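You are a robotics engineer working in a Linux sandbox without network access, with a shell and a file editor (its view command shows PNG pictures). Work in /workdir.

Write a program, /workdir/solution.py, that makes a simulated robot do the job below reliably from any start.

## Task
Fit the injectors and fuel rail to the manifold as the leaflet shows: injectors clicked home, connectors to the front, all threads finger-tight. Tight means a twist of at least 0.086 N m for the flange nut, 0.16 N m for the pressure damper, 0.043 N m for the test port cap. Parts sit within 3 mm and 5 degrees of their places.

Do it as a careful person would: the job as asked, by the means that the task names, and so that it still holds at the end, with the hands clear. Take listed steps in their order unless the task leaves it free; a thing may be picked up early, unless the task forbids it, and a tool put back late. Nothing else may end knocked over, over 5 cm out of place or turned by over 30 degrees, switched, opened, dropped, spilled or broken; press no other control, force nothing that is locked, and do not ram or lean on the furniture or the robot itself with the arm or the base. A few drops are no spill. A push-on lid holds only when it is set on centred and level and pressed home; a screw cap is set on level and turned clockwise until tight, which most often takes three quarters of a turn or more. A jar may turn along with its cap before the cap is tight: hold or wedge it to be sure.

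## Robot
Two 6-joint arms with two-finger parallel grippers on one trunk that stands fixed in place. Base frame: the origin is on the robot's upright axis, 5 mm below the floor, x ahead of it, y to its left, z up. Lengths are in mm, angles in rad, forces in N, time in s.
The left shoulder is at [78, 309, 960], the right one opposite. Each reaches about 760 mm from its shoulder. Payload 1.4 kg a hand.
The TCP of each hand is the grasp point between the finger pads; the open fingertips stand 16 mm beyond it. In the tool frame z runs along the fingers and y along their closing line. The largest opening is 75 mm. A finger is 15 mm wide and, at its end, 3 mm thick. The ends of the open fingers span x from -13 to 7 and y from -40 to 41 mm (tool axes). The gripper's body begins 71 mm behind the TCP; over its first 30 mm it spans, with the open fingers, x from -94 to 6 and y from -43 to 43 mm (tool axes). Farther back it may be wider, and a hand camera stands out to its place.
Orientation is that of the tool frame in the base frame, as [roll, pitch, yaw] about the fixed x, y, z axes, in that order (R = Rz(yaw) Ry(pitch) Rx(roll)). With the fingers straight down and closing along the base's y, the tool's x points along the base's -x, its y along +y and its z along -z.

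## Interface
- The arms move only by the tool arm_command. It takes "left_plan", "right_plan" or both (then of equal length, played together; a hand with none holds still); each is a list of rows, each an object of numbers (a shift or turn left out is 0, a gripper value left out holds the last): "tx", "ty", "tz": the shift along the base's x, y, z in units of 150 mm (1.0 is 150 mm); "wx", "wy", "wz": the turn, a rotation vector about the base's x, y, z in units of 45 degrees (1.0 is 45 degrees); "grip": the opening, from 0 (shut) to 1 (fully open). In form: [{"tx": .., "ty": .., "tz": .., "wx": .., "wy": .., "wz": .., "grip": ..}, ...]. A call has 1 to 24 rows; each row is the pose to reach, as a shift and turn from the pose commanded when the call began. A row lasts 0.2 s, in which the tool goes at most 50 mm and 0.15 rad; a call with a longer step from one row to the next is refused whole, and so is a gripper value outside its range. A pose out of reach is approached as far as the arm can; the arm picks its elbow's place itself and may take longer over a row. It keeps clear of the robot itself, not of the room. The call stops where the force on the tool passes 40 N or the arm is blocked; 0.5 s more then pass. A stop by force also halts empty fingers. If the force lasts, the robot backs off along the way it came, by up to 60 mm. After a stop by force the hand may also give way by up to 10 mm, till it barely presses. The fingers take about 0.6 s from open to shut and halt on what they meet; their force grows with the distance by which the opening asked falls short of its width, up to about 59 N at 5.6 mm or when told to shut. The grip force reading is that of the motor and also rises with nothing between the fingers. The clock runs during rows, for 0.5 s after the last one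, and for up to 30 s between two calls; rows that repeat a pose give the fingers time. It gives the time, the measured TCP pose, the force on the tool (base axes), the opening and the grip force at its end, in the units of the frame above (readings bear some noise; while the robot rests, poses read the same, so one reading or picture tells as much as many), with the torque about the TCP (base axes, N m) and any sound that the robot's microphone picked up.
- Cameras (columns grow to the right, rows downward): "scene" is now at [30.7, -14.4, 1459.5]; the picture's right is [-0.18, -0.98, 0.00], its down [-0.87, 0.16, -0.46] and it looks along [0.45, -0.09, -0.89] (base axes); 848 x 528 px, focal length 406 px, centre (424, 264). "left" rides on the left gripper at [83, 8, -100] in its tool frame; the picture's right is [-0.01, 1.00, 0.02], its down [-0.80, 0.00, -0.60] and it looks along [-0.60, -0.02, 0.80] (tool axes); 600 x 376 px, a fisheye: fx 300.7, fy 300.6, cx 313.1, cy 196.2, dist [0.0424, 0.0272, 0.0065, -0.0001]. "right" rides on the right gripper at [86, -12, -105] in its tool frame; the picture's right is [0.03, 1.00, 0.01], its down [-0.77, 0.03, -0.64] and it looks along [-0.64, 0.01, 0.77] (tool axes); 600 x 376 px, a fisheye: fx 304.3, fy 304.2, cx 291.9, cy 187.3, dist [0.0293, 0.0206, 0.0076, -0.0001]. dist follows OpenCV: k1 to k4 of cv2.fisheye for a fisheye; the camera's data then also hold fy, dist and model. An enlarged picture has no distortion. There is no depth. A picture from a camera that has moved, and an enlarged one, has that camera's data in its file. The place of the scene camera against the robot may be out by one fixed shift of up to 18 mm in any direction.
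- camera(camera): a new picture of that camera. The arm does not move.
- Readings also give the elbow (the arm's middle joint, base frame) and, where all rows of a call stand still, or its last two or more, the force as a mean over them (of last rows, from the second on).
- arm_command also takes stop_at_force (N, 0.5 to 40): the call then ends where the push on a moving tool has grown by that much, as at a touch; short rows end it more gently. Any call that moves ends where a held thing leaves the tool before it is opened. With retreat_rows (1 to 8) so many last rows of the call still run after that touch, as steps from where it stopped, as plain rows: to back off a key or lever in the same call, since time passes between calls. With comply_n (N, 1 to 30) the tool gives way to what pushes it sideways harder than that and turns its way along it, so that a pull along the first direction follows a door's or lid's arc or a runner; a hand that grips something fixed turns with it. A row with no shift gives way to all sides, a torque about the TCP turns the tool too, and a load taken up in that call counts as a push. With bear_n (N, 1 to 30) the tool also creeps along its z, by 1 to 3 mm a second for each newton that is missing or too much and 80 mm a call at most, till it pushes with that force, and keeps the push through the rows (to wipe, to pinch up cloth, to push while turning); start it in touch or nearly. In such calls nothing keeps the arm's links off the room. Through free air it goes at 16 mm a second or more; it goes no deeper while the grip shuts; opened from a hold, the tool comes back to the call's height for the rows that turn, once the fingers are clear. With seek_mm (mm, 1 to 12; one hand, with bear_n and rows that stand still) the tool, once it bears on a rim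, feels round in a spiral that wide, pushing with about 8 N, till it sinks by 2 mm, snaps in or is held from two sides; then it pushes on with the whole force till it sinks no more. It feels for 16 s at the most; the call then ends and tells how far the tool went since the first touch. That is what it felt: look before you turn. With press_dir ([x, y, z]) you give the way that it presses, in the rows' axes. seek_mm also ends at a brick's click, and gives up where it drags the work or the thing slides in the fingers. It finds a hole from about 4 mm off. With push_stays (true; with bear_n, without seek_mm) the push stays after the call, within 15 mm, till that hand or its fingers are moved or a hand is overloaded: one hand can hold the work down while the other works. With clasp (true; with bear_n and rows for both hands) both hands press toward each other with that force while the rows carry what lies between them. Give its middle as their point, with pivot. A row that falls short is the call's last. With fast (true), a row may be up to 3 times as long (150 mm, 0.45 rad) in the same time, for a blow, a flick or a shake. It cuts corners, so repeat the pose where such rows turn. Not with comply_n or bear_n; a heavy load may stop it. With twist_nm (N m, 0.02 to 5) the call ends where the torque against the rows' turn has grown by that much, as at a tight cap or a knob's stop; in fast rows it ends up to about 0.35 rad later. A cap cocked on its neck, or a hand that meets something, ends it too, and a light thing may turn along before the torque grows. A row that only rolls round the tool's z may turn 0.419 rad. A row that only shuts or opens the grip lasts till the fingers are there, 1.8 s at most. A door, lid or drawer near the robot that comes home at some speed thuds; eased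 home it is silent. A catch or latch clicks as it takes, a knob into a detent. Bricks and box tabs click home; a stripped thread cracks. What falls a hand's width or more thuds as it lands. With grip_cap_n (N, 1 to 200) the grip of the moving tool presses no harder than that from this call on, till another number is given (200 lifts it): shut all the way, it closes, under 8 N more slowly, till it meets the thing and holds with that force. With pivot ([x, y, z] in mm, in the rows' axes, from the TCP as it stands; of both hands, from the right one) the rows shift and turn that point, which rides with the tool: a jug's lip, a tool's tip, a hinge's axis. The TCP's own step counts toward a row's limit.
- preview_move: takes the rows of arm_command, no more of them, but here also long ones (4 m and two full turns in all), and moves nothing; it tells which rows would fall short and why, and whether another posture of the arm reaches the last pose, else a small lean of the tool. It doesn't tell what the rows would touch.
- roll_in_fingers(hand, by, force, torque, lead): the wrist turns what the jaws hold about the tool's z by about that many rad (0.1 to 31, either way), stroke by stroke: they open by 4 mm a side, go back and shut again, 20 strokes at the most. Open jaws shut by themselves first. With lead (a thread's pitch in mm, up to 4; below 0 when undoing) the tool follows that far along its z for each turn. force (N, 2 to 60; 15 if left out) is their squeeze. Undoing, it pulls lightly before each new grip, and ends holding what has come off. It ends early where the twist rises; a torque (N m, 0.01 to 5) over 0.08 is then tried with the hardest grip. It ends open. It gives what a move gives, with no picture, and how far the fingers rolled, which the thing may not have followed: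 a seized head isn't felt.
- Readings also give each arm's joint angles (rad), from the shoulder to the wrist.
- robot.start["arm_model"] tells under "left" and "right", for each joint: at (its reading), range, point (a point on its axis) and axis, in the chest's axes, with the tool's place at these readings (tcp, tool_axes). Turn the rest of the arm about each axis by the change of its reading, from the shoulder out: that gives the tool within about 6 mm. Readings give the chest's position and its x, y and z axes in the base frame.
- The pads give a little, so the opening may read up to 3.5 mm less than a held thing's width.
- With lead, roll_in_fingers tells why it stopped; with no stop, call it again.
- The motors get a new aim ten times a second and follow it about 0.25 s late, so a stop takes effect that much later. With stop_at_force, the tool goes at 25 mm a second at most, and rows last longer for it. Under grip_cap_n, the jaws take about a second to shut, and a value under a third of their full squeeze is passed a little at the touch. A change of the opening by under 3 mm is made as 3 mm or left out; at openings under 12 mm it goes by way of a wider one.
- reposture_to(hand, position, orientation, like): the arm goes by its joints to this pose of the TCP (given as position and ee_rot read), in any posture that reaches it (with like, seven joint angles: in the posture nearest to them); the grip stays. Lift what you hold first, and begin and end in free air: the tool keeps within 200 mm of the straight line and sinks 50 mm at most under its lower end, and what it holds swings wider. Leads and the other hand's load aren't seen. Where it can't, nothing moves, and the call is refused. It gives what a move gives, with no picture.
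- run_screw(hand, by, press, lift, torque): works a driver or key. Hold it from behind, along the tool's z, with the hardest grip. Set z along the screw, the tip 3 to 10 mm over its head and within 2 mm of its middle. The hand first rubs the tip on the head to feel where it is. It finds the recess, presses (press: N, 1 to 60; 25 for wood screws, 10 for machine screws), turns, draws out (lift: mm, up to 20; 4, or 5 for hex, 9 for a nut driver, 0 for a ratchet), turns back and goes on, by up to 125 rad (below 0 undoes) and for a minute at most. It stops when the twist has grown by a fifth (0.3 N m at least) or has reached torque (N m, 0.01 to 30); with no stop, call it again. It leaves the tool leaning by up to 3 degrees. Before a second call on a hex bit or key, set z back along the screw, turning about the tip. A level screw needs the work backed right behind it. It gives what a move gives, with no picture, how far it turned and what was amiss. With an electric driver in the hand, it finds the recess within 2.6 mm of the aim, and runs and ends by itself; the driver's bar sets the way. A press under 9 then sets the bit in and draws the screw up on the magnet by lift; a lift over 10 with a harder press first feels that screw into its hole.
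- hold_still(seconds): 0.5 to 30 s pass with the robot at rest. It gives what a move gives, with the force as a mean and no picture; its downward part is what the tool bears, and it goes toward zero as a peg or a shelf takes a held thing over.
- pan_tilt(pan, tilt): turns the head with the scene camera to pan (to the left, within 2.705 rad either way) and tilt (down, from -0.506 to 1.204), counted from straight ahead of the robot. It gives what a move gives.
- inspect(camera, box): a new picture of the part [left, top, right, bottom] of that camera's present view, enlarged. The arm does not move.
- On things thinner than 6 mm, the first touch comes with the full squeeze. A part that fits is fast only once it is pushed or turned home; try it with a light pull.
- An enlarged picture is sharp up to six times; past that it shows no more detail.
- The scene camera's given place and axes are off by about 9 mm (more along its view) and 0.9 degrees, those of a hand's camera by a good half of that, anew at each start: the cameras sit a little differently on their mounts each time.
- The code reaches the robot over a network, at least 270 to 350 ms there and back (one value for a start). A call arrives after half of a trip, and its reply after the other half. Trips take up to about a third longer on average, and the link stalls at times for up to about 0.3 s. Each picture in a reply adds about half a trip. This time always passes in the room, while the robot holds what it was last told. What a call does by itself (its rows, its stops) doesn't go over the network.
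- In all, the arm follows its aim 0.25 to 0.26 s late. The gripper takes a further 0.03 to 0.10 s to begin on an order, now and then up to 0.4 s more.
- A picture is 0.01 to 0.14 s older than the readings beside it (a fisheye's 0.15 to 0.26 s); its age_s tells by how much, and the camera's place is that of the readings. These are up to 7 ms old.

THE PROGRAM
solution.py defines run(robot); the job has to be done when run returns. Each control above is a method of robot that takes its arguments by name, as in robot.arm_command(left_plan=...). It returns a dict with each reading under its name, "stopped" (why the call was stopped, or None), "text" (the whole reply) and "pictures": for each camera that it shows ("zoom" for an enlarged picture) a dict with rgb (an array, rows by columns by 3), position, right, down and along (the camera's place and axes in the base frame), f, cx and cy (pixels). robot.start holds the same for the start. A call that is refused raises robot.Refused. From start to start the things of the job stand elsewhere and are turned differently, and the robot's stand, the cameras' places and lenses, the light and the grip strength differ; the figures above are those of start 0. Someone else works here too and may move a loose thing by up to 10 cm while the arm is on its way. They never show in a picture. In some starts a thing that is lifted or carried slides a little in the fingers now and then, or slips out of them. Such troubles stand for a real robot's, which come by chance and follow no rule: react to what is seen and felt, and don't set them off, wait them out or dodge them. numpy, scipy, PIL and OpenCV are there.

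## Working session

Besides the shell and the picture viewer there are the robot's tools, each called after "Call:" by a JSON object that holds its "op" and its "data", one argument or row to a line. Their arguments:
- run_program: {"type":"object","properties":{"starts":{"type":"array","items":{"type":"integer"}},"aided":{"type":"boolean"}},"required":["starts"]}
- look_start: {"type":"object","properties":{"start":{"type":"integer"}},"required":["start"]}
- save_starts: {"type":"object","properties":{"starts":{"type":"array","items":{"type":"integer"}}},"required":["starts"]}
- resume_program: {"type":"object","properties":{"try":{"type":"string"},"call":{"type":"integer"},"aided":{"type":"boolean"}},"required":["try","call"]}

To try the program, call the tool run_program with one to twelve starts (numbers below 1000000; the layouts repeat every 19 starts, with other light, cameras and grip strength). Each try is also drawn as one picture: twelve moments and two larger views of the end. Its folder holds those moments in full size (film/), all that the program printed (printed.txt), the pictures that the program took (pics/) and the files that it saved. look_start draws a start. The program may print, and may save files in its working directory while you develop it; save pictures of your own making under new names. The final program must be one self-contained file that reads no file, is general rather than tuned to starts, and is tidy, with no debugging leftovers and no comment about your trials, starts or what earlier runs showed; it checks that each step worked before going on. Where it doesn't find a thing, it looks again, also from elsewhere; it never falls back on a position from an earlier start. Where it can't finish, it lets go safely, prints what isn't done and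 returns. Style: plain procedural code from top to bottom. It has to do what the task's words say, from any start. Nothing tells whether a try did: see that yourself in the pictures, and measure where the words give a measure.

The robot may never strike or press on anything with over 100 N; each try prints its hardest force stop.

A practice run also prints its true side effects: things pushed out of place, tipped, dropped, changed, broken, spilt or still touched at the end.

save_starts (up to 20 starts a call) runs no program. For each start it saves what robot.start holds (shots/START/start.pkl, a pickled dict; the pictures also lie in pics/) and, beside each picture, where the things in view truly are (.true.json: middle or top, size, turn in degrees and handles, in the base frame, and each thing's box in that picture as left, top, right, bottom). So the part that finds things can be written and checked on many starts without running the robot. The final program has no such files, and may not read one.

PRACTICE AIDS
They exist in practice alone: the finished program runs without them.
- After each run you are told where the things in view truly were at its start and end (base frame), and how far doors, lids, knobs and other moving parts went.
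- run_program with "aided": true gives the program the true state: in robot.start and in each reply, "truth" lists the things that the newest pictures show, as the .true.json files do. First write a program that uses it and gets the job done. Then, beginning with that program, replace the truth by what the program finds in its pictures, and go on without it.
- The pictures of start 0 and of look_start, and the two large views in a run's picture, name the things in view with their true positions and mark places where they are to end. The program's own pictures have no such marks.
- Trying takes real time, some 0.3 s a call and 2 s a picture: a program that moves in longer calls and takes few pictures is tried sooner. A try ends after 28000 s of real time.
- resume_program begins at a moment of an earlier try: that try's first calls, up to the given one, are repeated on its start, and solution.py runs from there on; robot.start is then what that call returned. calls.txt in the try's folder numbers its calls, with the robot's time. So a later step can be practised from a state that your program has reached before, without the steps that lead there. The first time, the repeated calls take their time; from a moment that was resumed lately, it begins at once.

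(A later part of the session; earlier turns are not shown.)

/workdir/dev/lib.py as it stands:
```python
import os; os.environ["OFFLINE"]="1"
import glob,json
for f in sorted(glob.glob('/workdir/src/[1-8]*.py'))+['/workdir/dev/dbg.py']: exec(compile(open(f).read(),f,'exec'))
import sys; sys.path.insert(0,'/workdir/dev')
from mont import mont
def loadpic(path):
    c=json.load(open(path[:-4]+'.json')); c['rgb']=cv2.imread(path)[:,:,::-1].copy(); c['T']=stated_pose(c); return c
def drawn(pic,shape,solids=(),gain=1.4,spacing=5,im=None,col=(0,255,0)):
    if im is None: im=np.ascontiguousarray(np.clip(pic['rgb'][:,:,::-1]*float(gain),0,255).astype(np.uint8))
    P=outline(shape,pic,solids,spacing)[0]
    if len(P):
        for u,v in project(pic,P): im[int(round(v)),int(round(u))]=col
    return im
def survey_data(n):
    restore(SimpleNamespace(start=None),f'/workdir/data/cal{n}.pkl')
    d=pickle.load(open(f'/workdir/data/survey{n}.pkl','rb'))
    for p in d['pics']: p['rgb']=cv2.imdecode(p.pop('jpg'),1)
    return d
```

```bash
cd /workdir && cat src/70_plan.py dev/dbg.py dev/q3.py
```

```text
# ---------------------------------------------------------------- choosing grips

AZIMUTHS = np.arange(36) * 10 * DEG
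TILTS = np.r_[-44:-30:6, -24:16:8, 16:65:4] * DEG
TOOL_AXES = rz(AZIMUTHS) @ ry(-TILTS)[:, None] @ DOWN
# The holds of each kind: how far up the part the fingertips end, how far from the fingers' flat edge its axis runs,
# the opening to come with, and what the hold costs. The last ones are for getting a part out of a tight place.
HOLDS = {'seal': [(5, 4.5, 33, 0), (6, 4, 28, 0.4), (8, 3, 28, 2)],
         'injector': [(55.5, 4.5, 27, 0), (55.5, 4.5, 21, 0.3), (63, 4, 22, 2)],
         'spacer': [(11, 4.5, 30, 0), (16, 4, 25, 0.4), (20.5, 2, 25, 2)],
         'nut': [(4, 4.5, 27, 0), (4, 4, 22, 0.4), (6, 2.5, 22, 2)],
         'cap': [(5.5, 4.5, 26, 0), (8, 4, 21, 0.4), (11.5, 2.5, 21, 2)],
         'damper': [(17, 4.5, 51, 0), (25, 4, 44, 0.6), (28.5, 2.5, 43, 2)],
         'rail': [(18, 4.5 + y, 36, (y / 40) ** 2) for y in range(-50, 51, 10)]}
GRIPPED = {'seal': (16.5, 22.5), 'injector': (10.5, 14.7), 'spacer': (16.3, 19.5), 'nut': (11, 14.8), 'cap': (12.5, 15.5), 'damper': (32.5, 40),
           'rail': (20, 23.5)}  # the openings at which a part is properly held
FORCES = {'seal': 20, 'injector': 200, 'spacer': 40, 'nut': 40, 'cap': 40, 'damper': 200, 'rail': 200}
FLATS = {'nut': np.arange(36) % 6 == 0, 'rail': np.arange(36) % 18 == 9}  # the azimuths at which the fingers meet flats


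def grips(kind):
    """The tool's frames in a part's frame, by hold, tilt and azimuth."""
    frames = np.array([frame(-TOOL_AXES @ (7 - edge, 0, PAD[2]), TOOL_AXES) for _, edge, _, _ in HOLDS[kind]])
    frames[..., 2, 3] += np.array(HOLDS[kind])[:, :1, None] - apply(frames, [(7, 0, 16), (-3, 0, 16)])[..., 2].min(-1)
    return frames


def pose_costs(T, kind, width, things, lift):
    """For each hand, the cost of the poses T, which it comes to along its fingers and lifts straight up from."""
    ways = [(T, width), (raised(T, lift), width), (backed(T, 14), width), (backed(T, 35), width), (T, GRIPPED[kind][0] + 2)]
    lean, tilt = np.arcsin(np.clip(T[..., 2, 1], -1, 1)), np.arccos(np.clip(-T[..., 2, 2], -1, 1))
    cost = np.array([np.max([strain(hand, way) for way, _ in ways[:4]], axis=0) + (0 if hand in W.hands else np.inf) for hand in SIDE])
    cost += np.where(abs(lean) < 0.5, 8 * lean ** 2 + tilt ** 2 + (tilt > 0.93), np.inf)
    for way, opened in ways if things is not None else []:
        reached, room = (cost < np.inf).any(0), np.zeros(cost.shape)
        room[:, reached] = clearance(hand_points(opened), way[reached], things)
        for k, hand in enumerate(SIDE):
            room[k, reached] = np.minimum(room[k, reached], clearance(WRIST, wrist_frame(hand, way[reached]), things))
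        cost += np.where(room > -3, np.maximum(0, 1 - room / 4) ** 2 / 2 + np.maximum(0, -room), np.inf)
    return cost


def grip_costs(kind, T, things, lift=25):
    """The costs of holding a part at T among things, by hand, hold, tilt and azimuth."""
    allowed = FLATS.get(kind, AZIMUTHS >= 0)
    cost = np.full((2, len(HOLDS[kind])) + TOOL_AXES.shape[:2], np.inf)
    for k, (G, (_, _, width, extra)) in enumerate(zip(grips(kind), HOLDS[kind])):
        cost[:, k][..., allowed] = pose_costs(T @ G[:, allowed], kind, width, things, lift) + extra
    return cost


def best_carry(kind, source, target, place, onward):
    """The cheapest grip that suits both ends of a carry; onward is the further cost of each turn about its axis that the part may arrive with."""
    total = np.array([source + np.roll(target, -turn, -1) + onward[turn] for turn in range(36)])
    turn, hand, hold, tilt, azimuth = np.unravel_index(total.argmin(), total.shape)
    return SimpleNamespace(cost=total.min(), hand=list(SIDE)[hand], grip=grips(kind)[hold, tilt, azimuth], width=HOLDS[kind][hold][2],
                           place=place @ frame(R=rz(AZIMUTHS[turn])), hold=hold, tilt=tilt, final=False)


def resting_places(part, things):
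    """Where a part can be put down, to be taken again with another grip."""
    if part.kind == 'rail':
        return []
    if part.kind == 'injector':
        places = [(x, y, 5) for x, y in RACK_HOLES] + [(0, y, INJECTOR_HOME + 1) for y in BOSSES]
        others = [other.T[:3, 3] for other in W.parts if other.kind == 'injector' and other is not part and other.T is not None]
        return [frame(place) for place in places if all(norm(other - place) > 20 for other in others)]
    places = grid_of_frames((-160, -105, -50, 5, 60), np.arange(-440, 441, 40), [0])
    return list(places[clearance(np.array([(0, 0, 0, SIZES[part.kind][0] + 14)]), raised(places, 60), things + (0, 0, 0, 0, 0, 60)) > 4])


def free_turns(kind, place, things):
    """No cost for each turn about its axis with which a part has room at a place, an infinite one for the others."""
    if kind != 'injector':
        return np.zeros(36)
    return np.where(clearance(np.array([(22, 0, 47, 9.0)]), place @ frame(R=rz(AZIMUTHS)), things) > 2, 0, np.inf)


def plan_carry(part, goal, target):
    """The first carry of the cheapest way of a part to its goal, where its grips cost target: straight there, or by a resting place."""
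    kind, things = part.kind, obstacles([part])
    source = grip_costs(kind, part.T, things)
    arrival = np.where((AZIMUTHS == 0) | (kind not in ('injector', 'rail')), 0, np.inf)
    best = best_carry(kind, source, target, goal, arrival)
    best.final = True
    ending = target if kind == 'injector' else target.min(-1, keepdims=True)

    def by_way_of(place, among):
        there = grip_costs(kind, place, among)
        onward = np.array([(np.roll(there, -turn, -1) + ending).min() for turn in range(36)])
        return best_carry(kind, source, there, place, np.minimum(onward, 12) + 1.5 + free_turns(kind, place, things))

    if best.cost > source.min() + target.min() + 1.8:
        for least, place in sorted(((by_way_of(place, None).cost, place) for place in resting_places(part, things)), key=lambda entry: entry[0])[:14]:
            if least + 0.2 < best.cost:
                best = min(best, by_way_of(place, things), key=lambda carry: carry.cost)
    return best


def stroke_costs(cost, steps):
    """The costs of clockwise strokes over so many azimuths, by the grip that they begin with."""
    return np.max([np.roll(cost, k, -1) for k in range(steps + 1)], axis=0) + 18 / steps - 1


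# ---------------------------------------------------------------- development only
import pickle, time, os
np.set_printoptions(precision=2, suppress=True, linewidth=200)
D = SimpleNamespace(seen={}, n=0, calls=0, pics=[], t0=time.time())
VERBOSE = False
def deg(x): return np.r_[x[:3], np.degrees(x[3:])]
def overlay(name, pic, shape, solids=()):
    im = np.ascontiguousarray(np.clip(pic['rgb'][:, :, ::-1] * 1.4, 0, 255).astype(np.uint8))
    P = outline(shape, pic, solids, 5)[0]
    if len(P):
        for u, v in project(pic, P): im[int(round(v)), int(round(u))] = (0, 255, 0)
    D.n += 1
    cv2.imwrite(f'o{D.n:03d}_{name}.jpg', im, [cv2.IMWRITE_JPEG_QUALITY, 92])
def DEBUG(what, fit, *a):
    if what == 'learn':
        if norm(fit.x) > 4.5 or not a[1] and fit.count > 60 or VERBOSE: print(f'  [{D.calls}] learn q={fit.quality:.2f} n={fit.count} |x|={norm(fit.x):.1f}', deg(untwist(fit.T, a[0])), 'sd', np.sqrt(np.diag(fit.spread))[:3], '' if a[1] else 'REJECTED')
    elif what == 'locate':
        overlay('locate_' + a[0].kind, a[1][-1], moved(SHAPES[a[0].kind], fit.T))
        print(f'  [{D.calls}] locate {a[0].kind} o{D.n} q={fit.quality:.2f} n={fit.count}', deg(gap(a[0].T, fit.T)), fit.T[:3, 3])
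    elif what == 'held':
        hand = [h for h in SIDE if W.held[h] is a[0]][0]
        overlay('held_' + a[0].kind, a[1][-1], moved(a[2], fit.T))
        print(f'  [{D.calls}] held {a[0].kind} o{D.n} q={fit.quality:.2f} n={fit.count}', deg(gap(a[0].in_hand, inv(tool(hand)) @ fit.T)), 'sd', np.sqrt(np.diag(fit.spread))[:3])
def say(*a): print(f'[{D.calls}]', *a)
class Counting:
    def __init__(self, robot): self.robot, self.start = robot, robot.start
    def __getattr__(self, name):
        def call(**k):
            D.calls += 1
            r = getattr(self.robot, name)(**k)
            if 'truth' in r:
                D.truth = r['truth']
                for t in D.truth: D.seen[t['name'], tuple(np.round(t['centre']))] = t
            if r.get('stopped'): say('stopped:', r['stopped'])
            extra = [l for l in r['text'].split('\n') if not l.startswith(('time', 'left', 'right', 'chest', 'head', 'truth', 'pictures', 'stopped'))]
            extra = [l for l in extra if l.strip()]
            if extra and name not in ('camera', 'inspect'): say('  text:', ' | '.join(extra)[:400])
            return r
        return call
def checkpoint(name):
    state = {k: v for k, v in vars(W).items() if k != 'robot'}
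    pickle.dump((state, D.calls, D.n), open(f'ck_{name}.pkl', 'wb')); say('CHECKPOINT', name, 'real', round(time.time() - D.t0))
def restore(robot, path):
    state, D.calls, D.n = pickle.load(open(path, 'rb'))
    W.slack = {'left': 0, 'right': 0}; W.leaflet = frame((300, 0, 0)); vars(W).update(state); W.robot = Counting(robot)
    if len(W.x) == 82:
        keep = np.r_[0:46, 48:84]; x, P = np.zeros(86), np.diag(STATE_SPREAD ** 2); x[keep] = W.x; P[np.ix_(keep, keep)] = W.P; W.x, W.P = x, P
def tell(hand, label=''):
    r = W.reading; T = tool(hand)
    say(label, 'pad', apply(T, PAD), 'F', bench()[:3, :3].T @ r[hand + '_ft_force'], 'tq', np.array(r[hand + '_ft_torque']), 'w', opening(hand), 'g', r[hand + '_grip_force'],
        *(['part', (T @ W.held[hand].in_hand)[:3, 3], 'axis', np.degrees((T @ W.held[hand].in_hand)[:2, 2])] if W.held[hand] else []))
KINDS = {'injector seal': 'seal', 'rail spacer': 'spacer', 'flange nut': 'nut', 'test port cap': 'cap', 'pressure damper': 'damper', 'orange injector': 'injector', 'fuel rail': 'rail'}
def true_bench(truth):
    rail = [t for t in truth if t['name'] == 'fuel rail'][0]
    A = rz(np.radians(rail['yaw'] + 90)); O = np.array(rail['centre'], float); O[2] = rail['foot_top_z'][0] - 5
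    return frame(O + A @ [86.6, -5.2, 0], A)
def true_parts(truth, M):
    parts = []
    for t in truth:
        if t['name'] in KINDS:
            kind = KINDS[t['name']]; p = apply(inv(M), t['centre']); yaw = np.radians(t['yaw']) - heading(M[:3, 0])
            T = frame((*p[:2], 0), rz(yaw + (np.pi / 6 if kind == 'nut' else 0)))
            if kind == 'rail': T = frame(RAIL_STAND)
            if kind == 'injector':
                R = rz(yaw - np.pi / 2); T = frame(np.r_[p[:2], 4.5] - R @ [8, 0, 0], R)
            parts.append(SimpleNamespace(kind=kind, T=T, in_hand=None, home=False))
    return parts
def begin_aided(robot):
    W.robot, W.reading = Counting(robot), robot.start
    W.lenses = robot.start['pictures']; W.head = stated_pose(W.lenses['scene'])
    W.mounts = {hand: inv(read_pose(hand)) @ stated_pose(W.lenses[hand]) for hand in SIDE}
    W.held = {hand: None for hand in SIDE}; W.slack = {'left': 0, 'right': 0}
    M = D.M = true_bench(robot.start['truth'])
    W.x = np.r_[M[:3, 3], heading(M[:3, 0]), np.zeros(6), ARM_MEAN, ARM_MEAN]; W.P = np.diag(STATE_SPREAD ** 2)
    W.parts = true_parts(robot.start['truth'], M)
    for hand in SIDE: park(hand)
    learn(lambda x: eye('scene', x), MANIFOLD, snap('scene', np.array([10, 30, 30.]), 340), np.array([40, 0, 40.]), [])
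    snap('scene')
    W.parts = true_parts(D.truth, M)
    for hand in SIDE: calibrate(hand)
    if VERBOSE: show_state(M)
def show_state(M=None):
    sd = np.sqrt(np.diag(W.P))
    say('bench', W.x[:3], np.degrees(W.x[3]), 'sd', sd[:3], *(['true', M[:3, 3], np.degrees(heading(M[:3, 0]))] if M is not None else []))
    for hand in SIDE:
        b = W.x[BLOCK[hand]][:36].reshape(6, 6)
        say(hand, 'off', np.degrees(b[0]), 'slope', np.degrees(b[1]), 'sag', np.degrees(b[2]) * 1000, 'mount', deg(b[4]), 'foot', deg(b[5]), 'stretch', W.x[BLOCK[hand]][36:])


def run(robot):
    import traceback
    try: main(robot)
    except Exception as e: say('FAILED', repr(e), [f'{f.name}:{f.lineno}' for f in traceback.extract_tb(e.__traceback__)][1:])
    checkpoint('end')
    open('log.txt', 'w').write(''.join(D.log))
D.log = []
import builtins
def print(*a, **k):
    if os.environ.get('OFFLINE'): return builtins.print(*a, **k)
    line = ' '.join(map(str, a)); D.log.append(line + '\n'); open('log.txt', 'w').write(''.join(D.log))
    if 'FAILED' in line or 'RESULT' in line: builtins.print(line)
exec(open('/workdir/dev/lib.py').read())
def DEBUG(*a): pass
def setup(n):
    path=f'/workdir/data/lay{n}.pkl'
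    if os.path.exists(path): return restore(SimpleNamespace(start=None),path)
    d=survey_data(n); W.leaflet=find_leaflet(d['pics'][0]); W.hands=['right'] if n in (1,17) else list(SIDE); W.random=np.random.default_rng(0)
    for p in W.parts:
        if p.kind=='injector': p.T=None
    pics=[p for p in d['pics'][1:] if 'dist' not in p]
    for p in (pics[2],pics[6],pics[7],pics[3]): search_holders(p,arm_solids())
    leads=sum([search_picture(p,arm_solids(),False) for p in (pics[2],pics[6],pics[7],pics[3])],[])
    if missing(): missing()[0].T=max(leads,key=lambda l:l.score*l.share).T
    pickle.dump(({k:v for k,v in vars(W).items() if k!='robot'},D.calls,D.n),open(path,'wb'))
def go(kind,goal,lift,thread=False):
    out=[]
    for k in range(4):
        opts=[]
        parts=[part] if k else [p for p in W.parts if p.kind==kind and not p.home]
        target=grip_costs(kind,goal,obstacles(parts),lift)
        if thread:
            keep=FLATS.pop('nut'); target=grip_costs(kind,goal,obstacles(parts),lift); FLATS['nut']=keep
            target=np.min([stroke_costs(target,s) for s in (6,12,18)],axis=0)
        c,part=min([(plan_carry(p,goal,target),p) for p in parts],key=lambda o:o[0].cost)
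        out.append(f"{c.hand[0]}{c.hold}/{TILTS[c.tilt]/DEG:.0f}" + ('' if c.final else f"@{c.place[0,3]:.0f},{c.place[1,3]:.0f}"))
        if k==0: out.insert(0,f"{kind[:3]}[{c.cost:.1f}]")
        if c.cost==np.inf: out.append(f'FAIL{part.T[:2,3]} target {target.min():.1f}'); part.T=goal; break
        part.T=c.place
        if c.final: break
    part.home=True; print(' '.join(out),end=' | ',flush=True)
if __name__=='__main__':
  for n in map(int,sys.argv[1:]):
    setup(n); print(n,end=': '); t0=time.time()
    print('src',[(p.kind[:3],round(c,1)) for p in W.parts for c in [float(grip_costs(p.kind,p.T,obstacles([p])).min())] if c>2.5])
    for y in BOSSES: go('seal',frame((0,y,BOSS_FLOOR)),15)
    for p in W.parts:
        if not p.home and p.T[0,3]>100 and abs(p.T[1,3])<200:
            pl=resting_places(p,obstacles([p])); p.T=min(pl,key=lambda T:norm(T[:2,3]-(-80,np.sign(p.T[1,3])*300)))
    for y in BOSSES: go('injector',frame((0,y,40.3),rz(np.pi)),30)
    for x,y in STUDS: go('spacer',frame((x,y,POST_TOP)),48)
    go('rail',frame((0,0,99.6)),22)
    for x,y in STUDS: go('nut',frame((x,y,134.6)),15,True)
    go('cap',frame((0,130,137.9)),15,True); go('damper',frame((0,-136,137.9)),15,True)
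    print(round(time.time()-t0),'s')
```

```bash
cd /workdir && cat dev/sk.py dev/th.py dev/x2.py dev/x3.py dev/x4.py dev/x5.py dev/x6.py dev/x7.py dev/x8.py dev/x9.py dev/lib.py dev/mont.py
```

```text
def spin(kind): return {'injector': 12, 'nut': 20, 'damper': 20, 'rail': 1}.get(kind, 0.01)
def middle_of(part, T=None): return apply(part.T if T is None else T, (0, 0, SIZES[part.kind][1] / 2))
def view(hand, part, T=None, margin=50):
    return [snap(hand) if part.kind == 'rail' else snap(hand, middle_of(part, T), margin + SIZES[part.kind][1])]
def pick(part, c, lift=30, lean=0.4):
    hand = c.hand
    if opening(hand) > c.width + 3: set_jaws(hand, c.width)
    travel(hand, backed(part.T @ c.grip, 40), c.width)
    take_bearings(hand, middle_of(part))
    assert locate(hand, part, view(hand, part), loose([5, 5, 0.7], [lean, lean, spin(part.kind)]))
    T = part.T @ c.grip
    glide(hand, backed(T, 10), 4); glide(hand, T, 1); say('grasp err', deg(gap(tool(hand), T)))
    assert locate(hand, part, view(hand, part, margin=40), loose([2, 2, 0.7], [1, 1, spin(part.kind) / 4]))
    set_jaws(hand, 0, FORCES[part.kind]); tell(hand, 'shut')
    part.in_hand = inv(tool(hand)) @ part.T
    R = Rotation.from_rotvec([np.arcsin(-part.in_hand[1, 2]) * np.sign(-part.in_hand[2, 2]), 0, 0]).as_matrix()
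    part.in_hand = frame(PAD - R @ PAD, R) @ part.in_hand
    part.in_hand[1, 3] = 0; part.T = None; W.held[hand] = part
    nudge(hand, UP * lift, 3); tell(hand, 'up')
def in_hand_spread(hand, kind, mm, degrees):
    ray = unit(PAD - mount(hand)[:3, 3]); S = loose([mm, .4, mm], degrees)
    if kind == 'seal': S[:3, :3] = (np.eye(3) - 0.9 * np.outer(ray, ray)) @ S[:3, :3]
    return S
def hover(hand, goal, height, keyed=False, rounds=4):
    part = W.held[hand]
    travel(hand, raised(goal @ inv(part.in_hand), height + 10))
    for k in range(rounds):
        take_bearings(hand, goal[:3, 3])
        if k < 2: assert locate_in_hand(hand, view(hand, part, tool(hand) @ part.in_hand, 45), in_hand_spread(hand, part.kind, 1, [.7, 2, max(1, spin(part.kind) / 4)]))
        now = tool(hand) @ part.in_hand
        want = raised(goal, height) if keyed else frame(goal[:3, 3] + UP * height, Rotation.from_rotvec(np.cross(now[:3, 2], UP)).as_matrix() @ now[:3, :3])
        e = gap(now, want); say('hover err', deg(e))
        if k == rounds - 1 or k and norm(e[:2]) < 0.8 and norm(e[3:]) < (0.4 if part.kind == 'rail' else 1) * DEG: break
        glide(hand, want @ inv(part.in_hand), 0.7)
    tell(hand, 'hover')
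def bear(hand, force, rows=6, **k):
    return command('arm_command', **{hand + '_plan': [row(np.zeros(6))] * rows}, bear_n=force, press_dir=[0, 0, -1], **k)
def let_go(hand, goal, width):
    part = W.held[hand]
    part.T = tool(hand) @ part.in_hand; part.T[:3, 3] = goal[:3, 3]; W.held[hand] = None
    set_jaws(hand, width); tell(hand, 'open')
    return part
def check(hand, part, lean=5):
    take_bearings(hand, middle_of(part)); ok = locate(hand, part, view(hand, part), loose([1.5, 1.5, 3], [lean, lean, spin(part.kind) / 2]))
    say('CHECK', part.kind, ok, part.T[:3, 3], 'tilt', np.degrees(part.T[:2, 2]), 'yaw', round(np.degrees(heading(part.T[:3, 0])), 1)); return ok
def kind(k): return [p for p in W.parts if p.kind == k and not p.home]
def choose(k, goal, lift, keyed=False):
    opts = [(best_carry(part, grip_costs(part, part.T, 30), grip_costs(part, goal, lift), goal, keyed), part) for part in kind(k)]
    c, part = min(opts, key=lambda o: o[0].cost); say('plan', k, part.T[:3, 3], '->', goal[:3, 3], c.hand, 'cost', round(c.cost, 2), 'tilt', round(np.degrees(c.tilt)), 'hold', c.hold)
    assert c.cost < np.inf
    for h in SIDE:
        if h != c.hand: park(h)
    return part, c
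def shot(name, cam, point, span):
    pic = snap(cam, np.array(point, float), span); cv2.imwrite(f's_{name}.jpg', np.clip(pic['rgb'][:, :, ::-1] * 1.4, 0, 255).astype(np.uint8)); return pic
SEATS = {'nut': 133.1, 'cap': 136.5, 'damper': 137.3}
def stroke_plan(part, seat):
    cost = grip_costs(part, seat, 15); best = None
    for n in (12, 9, 6):
        run = np.max([np.roll(cost, k, -1) for k in range(n + 1)], axis=0)
        if run.min() < np.inf: break
    hand, hold, tilt, end = np.unravel_index(run.argmin(), run.shape)
    say('stroke', list(SIDE)[hand], 'hold', hold, 'tilt', np.degrees(TILTS[tilt]), 'from az', end * 10, 'span', n * 10, 'cost', run.min())
    return hand, hold, tilt, end, n
def arc(hand, T0, centre, angle, dz=0, width=None, step=0.14, **k):
    n = int(np.ceil(abs(angle) / step))
    path = [joints_for(hand, twist(np.r_[0, 0, dz * s, 0, 0, angle * s], centre) @ T0) for s in np.arange(1, n + 1) / n]
    return follow(hand, path, width, **k)
def on_axis(hand, part, seat):
    take_bearings(hand, seat[:3, 3]); part.T[:2, 3] = seat[:2, 3]; part.T[:3, :3] = rz(heading(part.T[:3, 0]))
    ok = locate(hand, part, view(hand, part), loose([.15, .15, 2], [.2, .2, 20]))
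    tr = [t for t in getattr(D, 'truth', []) if KINDS.get(t['name']) == part.kind and t['centre'][2] > 850]
    say('AXIS', ok, part.T[:3, 3], 'yaw', round(np.degrees(heading(part.T[:3, 0])) % 60, 1), [(t['foot_top_z'], t['yaw']) for t in tr])
def run(robot):
    restore(robot, '/workdir/runs/016_start4/ck_seals.pkl')
    for y in (-132, -44, 44, 132):
        goal = frame((0, y, 40.3), rz(np.pi))
        try:
            part, c = choose('injector', goal, 35, True); assert c.cost < np.inf
            goals = [goal]
        except AssertionError:
            goals = [frame((0, 44, 41.3), rz(2.2)), goal]
        for g in goals:
            part, c = choose('injector', g, 35, True); hand = c.hand
            pick(hand, part, c.start, c.tilt, 35, 1.5)
            hover(hand, g, c.end, c.tilt, 23, True)
            bear(hand, 6, seek_mm=3); tell(hand, 'seek')
            if g is goal:
                for f in (16, 22, 28):
                    r = bear(hand, f); tell(hand, f'bear {f}')
                    if 'snap' in r['text']: print(r.keys()); break
                bear(hand, 1); tell(hand, 'unload')
            let_go(hand, g)
            glide(hand, raised(grip_frame('injector', g, c.end, c.tilt), 22), 5); assert check(hand, part, 2)
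        part.home = True
    checkpoint('injectors')
    for x, y in STUDS:
        goal = frame((x, y, POST_TOP))
        part, c = choose('spacer', goal, 50); hand = c.hand
        pick(hand, part, c.start, c.tilt)
        hover(hand, goal, c.end, c.tilt, 45)
        bear(hand, 6, seek_mm=3); tell(hand, 'seek')
        let_go(hand, goal)
        glide(hand, raised(grip_frame('spacer', goal, c.end, c.tilt), 22), 5); assert check(hand, part, 2)
        part.home = True
    checkpoint('spacers')
def run(robot):
    restore(robot, '/workdir/runs/010_start4/ck_cal.pkl')
    hand, T0 = 'right', raised(grip_frame('spacer', frame((38, 88, POST_TOP)), 45 * DEG, 38 * DEG), 60)
    travel(hand, T0, 30)
    rnd = np.random.default_rng(0); off = np.zeros(6)
    for k in range(10):
        new = rnd.normal(size=6) * np.r_[2, 2, 2, np.ones(3) * 0.2 * DEG]
        step = new - off; off = new; before = read_pose(hand)
        command('arm_command', **{hand + '_plan': [row(step * np.sin(np.pi / 2 * i / 3)) for i in range(1, 4)]})
        a = read_pose(hand); command('hold_still', seconds=1.0); b = read_pose(hand)
        say(step[:3], gap(before, a)[:3], gap(a, b)[:3], W.reading[hand + '_ft_force'])
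    for k in range(12):
        before = read_pose(hand); nudge(hand, UP * (0.7 if k < 6 else -0.7)); say(gap(before, read_pose(hand))[:3], W.reading[hand + '_ft_force'])
def run(robot):
    begin_aided(robot); out = []

    def keep(cam, pic): out.append({**{k: v for k, v in pic.items() if k not in ('rgb', 'tones')}, 'cam': cam, 'jpg': cv2.imencode('.png', pic['rgb'])[1], 'blockers': own_hand(cam) if cam != 'scene' else []})
    keep('scene', snap('scene'))
    for x in (-80, 190):
        for y in (-400, -135, 135, 400): keep('scene', snap('scene', np.array([x, y, 10.]), 270))
    rnd = np.random.default_rng(0)
    for zone in [(150, -110), (150, 110), (0, -370), (170, -370), (0, 370), (170, 370)]:
        if abs(zone[1]) > 200 and len(true_parts(list(D.seen.values()), D.M)) >= 15: break
        P = np.array([(zone[0] + dx, zone[1] + dy, 5.) for dx in (-25, 0, 50) for dy in (-100, 0, 100)]); best = []
        for hand in SIDE:
            Ts = np.array([frame((rnd.uniform(-100, 160), zone[1] + rnd.uniform(-250, 250), rnd.uniform(220, 330)), pointing(rnd.uniform(-np.pi, np.pi), rnd.uniform(-20, 30) * DEG)) for _ in range(1500)])
            Ts = Ts[strain(hand, Ts) < 1.2]
            if len(Ts): Ts = Ts[clearance(hand_points(75), Ts, np.r_[obstacles(), [(400, 0, 170, 260, 0, 270)]]) > 18]
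            for T in Ts:
                C = T @ mount(hand); seen = apply(inv(C), P)
                ok = (abs(seen[:, 0]) < 0.9 * seen[:, 2]) & (seen[:, 1] < 0.1 * seen[:, 2]) & (seen[:, 1] > -0.6 * seen[:, 2]) & ~hidden(P, C[:3, 3], MANIFOLD['solids'])
                best.append((ok.sum() - norm(seen, axis=1).mean() / 300, hand, T))
        if not best: continue
        score, hand, T = max(best, key=lambda b: b[0])
        travel(hand, T); take_bearings(hand, np.array([*zone, 0.]))
        keep(hand, snap(hand)); keep(hand, snap(hand, np.array([*zone, 0.]), 250)); park(hand)
    W.parts = true_parts(list(D.seen.values()), D.M)
    pickle.dump(dict(pics=out, truth=list(D.seen.values()), M=D.M), open('survey.pkl', 'wb'))
    checkpoint('cal'); say(len(W.parts))
def main(robot):
    restore(robot, '/workdir/runs/017_start4/ck_injectors.pkl')
    for x, y in STUDS[::-1]:
        goal = frame((x, y, POST_TOP))
        part, c = choose('spacer', goal, 50); hand = c.hand
        pick(part, c)
        hover(hand, c.goal, 45)
        bear(hand, 5, 18); tell(hand, 'bear')
        if (tool(hand) @ part.in_hand)[2, 3] > POST_TOP + 3: bear(hand, 6, seek_mm=3); tell(hand, 'seek')
        let_go(hand, goal, c.width)
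        glide(hand, raised(c.goal @ c.grip, 22), 5); assert check(hand, part, 2)
        part.home = True
    checkpoint('spacers')
    goal = frame((0, 0, 99.5))
    part, c = choose('rail', goal, 22, True); hand = c.hand
    pick(part, c, 30)
    checkpoint('railup')
    hover(hand, goal, 20, True, 6)
    shot('hover', 'scene', (0, 0, 110), 260)
    checkpoint('railhover')
    for f in (4, 10, 18):
        bear(hand, f); tell(hand, f'bear {f}'); take_bearings(hand, goal[:3, 3]); locate_in_hand(hand, [snap(hand)], loose(1, 1)); tell(hand, 'seen')
        shot(f'bear{f}', 'scene', (0, 0, 110), 260)
def main(robot):
    restore(robot, '/workdir/data/cal4.pkl'); hand = 'right'
    for k, q in enumerate([[0.26, 0.7, 1.25, 1.1, 1.64, -0.94], [0.26, 1.0, 0.8, 1.3, 1.64, -0.94], [0.26, 1.08, 0.66, 1.34, 1.64, -0.94], [0.26, 1.15, 0.56, 1.36, 1.64, -0.94], [0.26, 1.0, 0.8, 1.3, 1.64, -0.94]]):
        travel(hand, np.array(q))
        if k == 3: print(W.reading['text'])
        say(joints(hand), W.reading['chest position'] if 'chest position' in W.reading else list(W.reading), W.reading['right_elbow'])
        for again in range(2):
            pic = snap(hand); fit = search(MANIFOLD, np.eye(4), [pic], loose(4, 1.5), tool(hand)[:3, 3], blockers(hand))
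            say('   hand', f'q={fit.quality:.2f}', deg(gap(tool(hand), inv(fit.T) @ tool(hand))))
        pic = snap('scene', np.array([10, 30, 30.]), 340); fit = search(MANIFOLD, np.eye(4), [pic], loose(4, .5), np.zeros(3), [])
        say('   scene', f'q={fit.quality:.2f}', deg(untwist(inv(fit.T))), pic['position'])
        if k == 3: shot('wide', 'scene', (100, -200, 100), 900)
def truth_yaw(k): return [t['yaw'] for t in D.truth if KINDS.get(t['name']) == k and t['centre'][2] > 850]
def law(hand, k, p, force, width):
    part = [q for q in W.parts if q.kind == k and q.home][0]; part.T = frame(p, rz(heading(part.T[:3, 0]))); centre = np.array(p, float); seat = frame(p)
    cost = np.max([np.roll(grip_costs(part, part.T, 25), s, -1) for s in range(-6, 7)], axis=0)[list(SIDE).index(hand)]
    if k == 'nut': cost[..., np.arange(36) % 6 != 0] = np.inf
    G = grips(k)[np.unravel_index(cost.argmin(), cost.shape)]
    travel(hand, backed(part.T @ G, 30), width); yaw = heading(part.T[:3, 0]); on_axis(hand, part, seat)
    T = frame(p, rz(heading(part.T[:3, 0]) if k == 'nut' else yaw)) @ G; glide(hand, T, 1); take_bearings(hand, centre); glide(hand, T, 1)
    set_jaws(hand, 0, force); T = tool(hand); y0 = heading(T[:3, 1]); say(k, 'gripped', truth_yaw(k)); out = []
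    for a in list(range(5, 31, 5)) + list(range(26, -27, -4)):
        step = gap(read_pose(hand), forward(hand, joints_for(hand, twist(np.r_[0, 0, 0, 0, 0, a * DEG], centre) @ T))[0])
        r = command('arm_command', **{hand + '_plan': [row(step)] * 3})
        F = bench()[:3, :3].T @ r[hand + '_ft_force']; tq = r[hand + '_ft_torque'][2] + np.cross(tool(hand)[:3, 3] - centre, F)[2] / 1000
        say(a, round(np.degrees(wrap(heading(tool(hand)[:3, 1]) - y0)), 1), truth_yaw(k), round(tq, 2), opening(hand))
    set_jaws(hand, width); say('open', truth_yaw(k)); glide(hand, raised(tool(hand), 25), 5); snap(hand); say('up', truth_yaw(k))
def main(robot):
    restore(robot, '/workdir/runs/030_start4/ck_end.pkl')
    law('right', 'damper', (0, -136, 137.9), 200, 51); park('right')
    law('left', 'cap', (0, 130, 137.9), 40, 26)
    law('left', 'nut', (38, 88, 134.6), 40, 26)
def main(robot):
    restore(robot, '/workdir/data/cal4.pkl'); hand = 'left'; set_jaws(hand, 27); out = []; pics = []
    for tilt, lean in [(0, 0), (45, 0), (52, 0), (60, 0), (70, 0), (82, 0), (55, 20), (55, -20), (60, 45), (60, -45), (-45, 0), (-60, 0), (-72, 0), (-50, 35), (0, 55), (0, 72), (30, 65), (30, -65)]:
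        Ts = np.array([frame(np.array([x, 355, 0]) - R @ PAD, R) for a in np.arange(72) * 5 * DEG for x in (40, 70, 100) for R in [rz(a) @ rx(lean * DEG) @ ry(-tilt * DEG) @ DOWN]])
        low = apply(Ts[0], hand_points(27)[:, :3])[:, 2].min()
        Ts = raised(Ts, -low)
        cost = np.maximum(strain(hand, raised(Ts, -15)), strain(hand, raised(Ts, 20))) + np.where(clearance(hand_points(27), raised(Ts, 30), obstacles() + [0, 0, 0, 0, 0, 45]) > 5, 0, np.inf)
        if cost.min() == np.inf: say(tilt, lean, 'unreachable'); continue
        T = Ts[cost.argmin()]
        try: travel(hand, raised(T, 18))
        except Trouble as e: say(tilt, lean, e); continue
        glide(hand, raised(T, 12), 2)
        r = command('arm_command', **{hand + '_plan': [row(np.zeros(6))] * 16}, bear_n=3, press_dir=[0, 0, -1])
        Tc = tool(hand); P = apply(Tc, hand_points(27)[:, :3]); i = P[:, 2].argmin()
        say(tilt, lean, 'pad z', round(apply(Tc, PAD)[2], 1), 'model low', round(P[i, 2], 1), hand_points(27)[i, :3], 'up in tool', Tc[2, :3], 'tcp z', round(Tc[2, 3], 1), 'F', r[hand + '_ft_force'], r[hand + '_ft_torque'])
        out.append(Tc)
        pic = snap('scene', apply(Tc, (0, 0, -80)), 330); pics.append({**pic, 'tool': tool(hand), 'q': joints(hand)})
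        nudge(hand, UP * 45, 2)
    pickle.dump((out, pics), open('touch.pkl', 'wb'))
def main(robot):
    restore(robot, '/workdir/data/cal13.pkl'); hand = 'left'; set_jaws(hand, 0, 20)
    top = np.array([38, 88, STUD_TOP])
    for x, y, z0 in [(-25, 4, 8), (-45, 6, -6), (-68, 8, -22), (-88, 10, -38), (-30, 26, -30), (-30, 36, -40), (14, 0, -50), (45, 4, -90)]:
        R = pointing(-0.4, 0); T = frame(top - R @ (x, y, z0), R)
        if x == -25: travel(hand, raised(T, 30)); take_bearings(hand, top)
        glide(hand, frame((*T[:2, 3], tool(hand)[2, 3]), R), 3); glide(hand, T, 1)
        r = bear(hand, 4, 14); say(x, y, 'stud top in tool', apply(inv(tool(hand)), top), r[hand + '_ft_force'])
        glide(hand, frame((*T[:2, 3], 175), R), 3)
import os; os.environ["OFFLINE"]="1"
import glob,json
for f in sorted(glob.glob('/workdir/src/[1-8]*.py'))+['/workdir/dev/dbg.py']: exec(compile(open(f).read(),f,'exec'))
import sys; sys.path.insert(0,'/workdir/dev')
from mont import mont
def loadpic(path):
    c=json.load(open(path[:-4]+'.json')); c['rgb']=cv2.imread(path)[:,:,::-1].copy(); c['T']=stated_pose(c); return c
def drawn(pic,shape,solids=(),gain=1.4,spacing=5,im=None,col=(0,255,0)):
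    if im is None: im=np.ascontiguousarray(np.clip(pic['rgb'][:,:,::-1]*float(gain),0,255).astype(np.uint8))
    P=outline(shape,pic,solids,spacing)[0]
    if len(P):
        for u,v in project(pic,P): im[int(round(v)),int(round(u))]=col
    return im
def survey_data(n):
    restore(SimpleNamespace(start=None),f'/workdir/data/cal{n}.pkl')
    d=pickle.load(open(f'/workdir/data/survey{n}.pkl','rb'))
    for p in d['pics']: p['rgb']=cv2.imdecode(p.pop('jpg'),1)
    return d
import sys,cv2,numpy as np
def mont(files,out,cols,w,h=None,gain=1.0,label=True):
    ims=[cv2.imread(f) if isinstance(f,str) else f for f in files]
    h=h or int(max(i.shape[0]*w/i.shape[1] for i in ims))
    W=np.zeros((h*((len(ims)+cols-1)//cols),w*cols,3),np.uint8)
    for k,i in enumerate(ims):
        s=min(w/i.shape[1],h/i.shape[0]); i=cv2.resize(i,None,fx=s,fy=s,interpolation=cv2.INTER_AREA)[:h,:w]
        i=np.clip(i.astype(float)*gain,0,255).astype(np.uint8)
        if label and isinstance(files[k],str): cv2.putText(i,files[k].split('/')[-1][:-4],(3,12),0,.42,(0,255,255),1)
        W[k//cols*h:k//cols*h+i.shape[0],k%cols*w:k%cols*w+i.shape[1]]=i
    cv2.imwrite(out,W)
if __name__=='__main__':
    mont(sys.argv[4:],'/workdir/pics/v.png',int(sys.argv[1]),int(sys.argv[2]),gain=float(sys.argv[3]))
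```

View /workdir/start0/pics/000_scene.png

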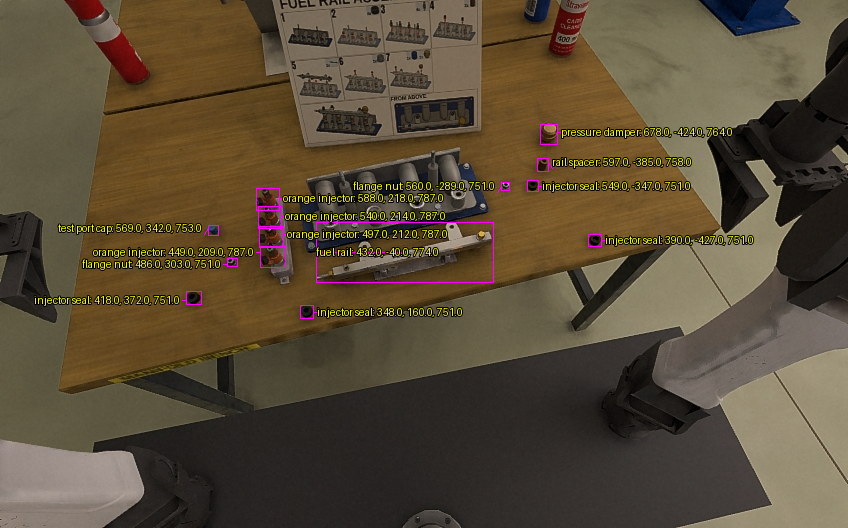

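```bash
cd /workdir && ls runs | tail -12 && cat runs/031*/log.txt | cut -c1-170 | head -90
```

```text
023_start4
024_start4
025_start4
026_start4
027_start4
028_start4
029_start4
030_start4
031_start4
032_start4
033_start13
034_start13
  [789] locate damper o113 q=0.44 n=688 [0.26 0.28 0.23 0.14 0.01 0.76] [   0.26 -135.72  138.13]
[789] AXIS True [   0.26 -135.72  138.13] yaw 28.4 [([881.0, 918.0], 28.0)]
[796] damper gripped [28.0]
[797] 5 3.0 [31.0] -0.26 37.2
[798] 10 10.0 [38.0] -0.24 37.2
[799] 15 15.6 [43.0] -0.15 37.2
[800] 20 20.3 [48.0] -0.13 37.2
[801] 25 25.7 [53.0] -0.13 37.2
[802] 30 30.2 [58.0] -0.08 37.0
[803] 26 26.8 [54.0] 0.05 37.0
[804] 22 22.2 [50.0] 0.09 37.0
[805] 18 18.4 [46.0] 0.11 37.0
[806] 14 14.0 [42.0] 0.21 37.0
[807] 10 10.4 [38.0] 0.24 37.0
[808] 6 6.2 [34.0] 0.21 37.0
[809] 2 1.8 [30.0] 0.23 37.0
[810] -2 -1.3 [27.0] 0.38 37.0
[811] -6 -6.3 [27.0] 0.36 36.9
[812] -10 -9.8 [27.0] 0.35 36.7
[813] -14 -13.2 [27.0] 0.46 36.5
[814] -18 -17.3 [27.0] 0.61 36.5
[815] -22 -20.8 [27.0] 0.87 36.9
[816] -26 -27.2 [27.0] 0.72 37.0
[817] open [28.0]
[819] up [28.0]
  [823] locate cap o114 q=0.57 n=239 [ 0.14  0.11  0.73 -0.08  0.09  1.55] [  0.14 130.11 138.63]
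[823] AXIS True [  0.14 130.11 138.63] yaw 31.4 [([881.0, 897.0], -101.0)]
[829] cap gripped [-101.0]
[830] 5 4.2 [-97.0] -0.02 13.5
[831] 10 10.4 [-92.0] -0.08 13.5
[832] 15 14.6 [-88.0] -0.07 13.5
[833] 20 20.0 [-83.0] -0.03 13.5
[834] 25 25.2 [-77.0] -0.04 13.5
[835] 30 30.1 [-72.0] -0.02 13.5
[836] 26 27.0 [-75.0] 0.01 13.5
[837] 22 21.8 [-80.0] 0.01 13.5
[838] 18 18.4 [-83.0] 0.04 13.5
[839] 14 13.7 [-88.0] 0.05 13.5
[840] 10 10.4 [-90.0] 0.07 13.5
[841] 6 6.1 [-94.0] 0.04 13.5
[842] 2 1.9 [-98.0] 0.1 13.5
[843] -2 -1.8 [-101.0] 0.07 13.5
[844] -6 -5.9 [-101.0] 0.14 13.5
[845] -10 -10.1 [-101.0] 0.09 13.5
[846] -14 -14.2 [-101.0] 0.06 13.5
[847] -18 -18.3 [-101.0] 0.04 13.5
[848] -22 -21.8 [-101.0] 0.07 13.7
[849] -26 -26.1 [-101.0] 0.13 13.5
[850] open [-101.0]
[852] up [-101.0]
  [855] locate nut o115 q=0.50 n=509 [  0.04   0.07   0.06   0.04   0.1  -17.76] [ 38.04  88.07 134.66]
[855] AXIS True [ 38.04  88.07 134.66] yaw 42.2 [([878.0, 888.0], -109.0)]
[862] nut gripped [-109.0]
[863] 5 3.1 [-108.0] -0.23 12.2
[864] 10 9.9 [-102.0] -0.25 12.3
[865] 15 15.1 [-97.0] -0.17 12.3
[866] 20 20.2 [-92.0] -0.1 12.3
[867] 25 25.1 [-86.0] -0.02 12.2
[868] 30 30.3 [-80.0] -0.07 12.2
[869] 26 27.1 [-83.0] 0.06 12.2
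[870] 22 22.1 [-87.0] 0.01 12.2
[871] 18 18.5 [-90.0] 0.07 12.2
[872] 14 14.5 [-94.0] 0.12 12.2
[873] 10 10.2 [-97.0] 0.17 12.2
[874] 6 6.7 [-100.0] 0.22 12.2
[875] 2 2.5 [-103.0] 0.26 12.3
[876] -2 -1.7 [-106.0] 0.37 12.3
[877] -6 -5.7 [-107.0] 0.37 12.7
[878] -10 -10.2 [-107.0] 0.33 12.9
[879] -14 -13.9 [-108.0] 0.28 13.3
[880] -18 -17.9 [-108.0] 0.28 13.5
[881] -22 -22.0 [-108.0] 0.26 13.7
[882] -26 -26.2 [-108.0] 0.2 13.9
[883] open [-108.0]
[885] up [-108.0]
[885] CHECKPOINT end real 555
```

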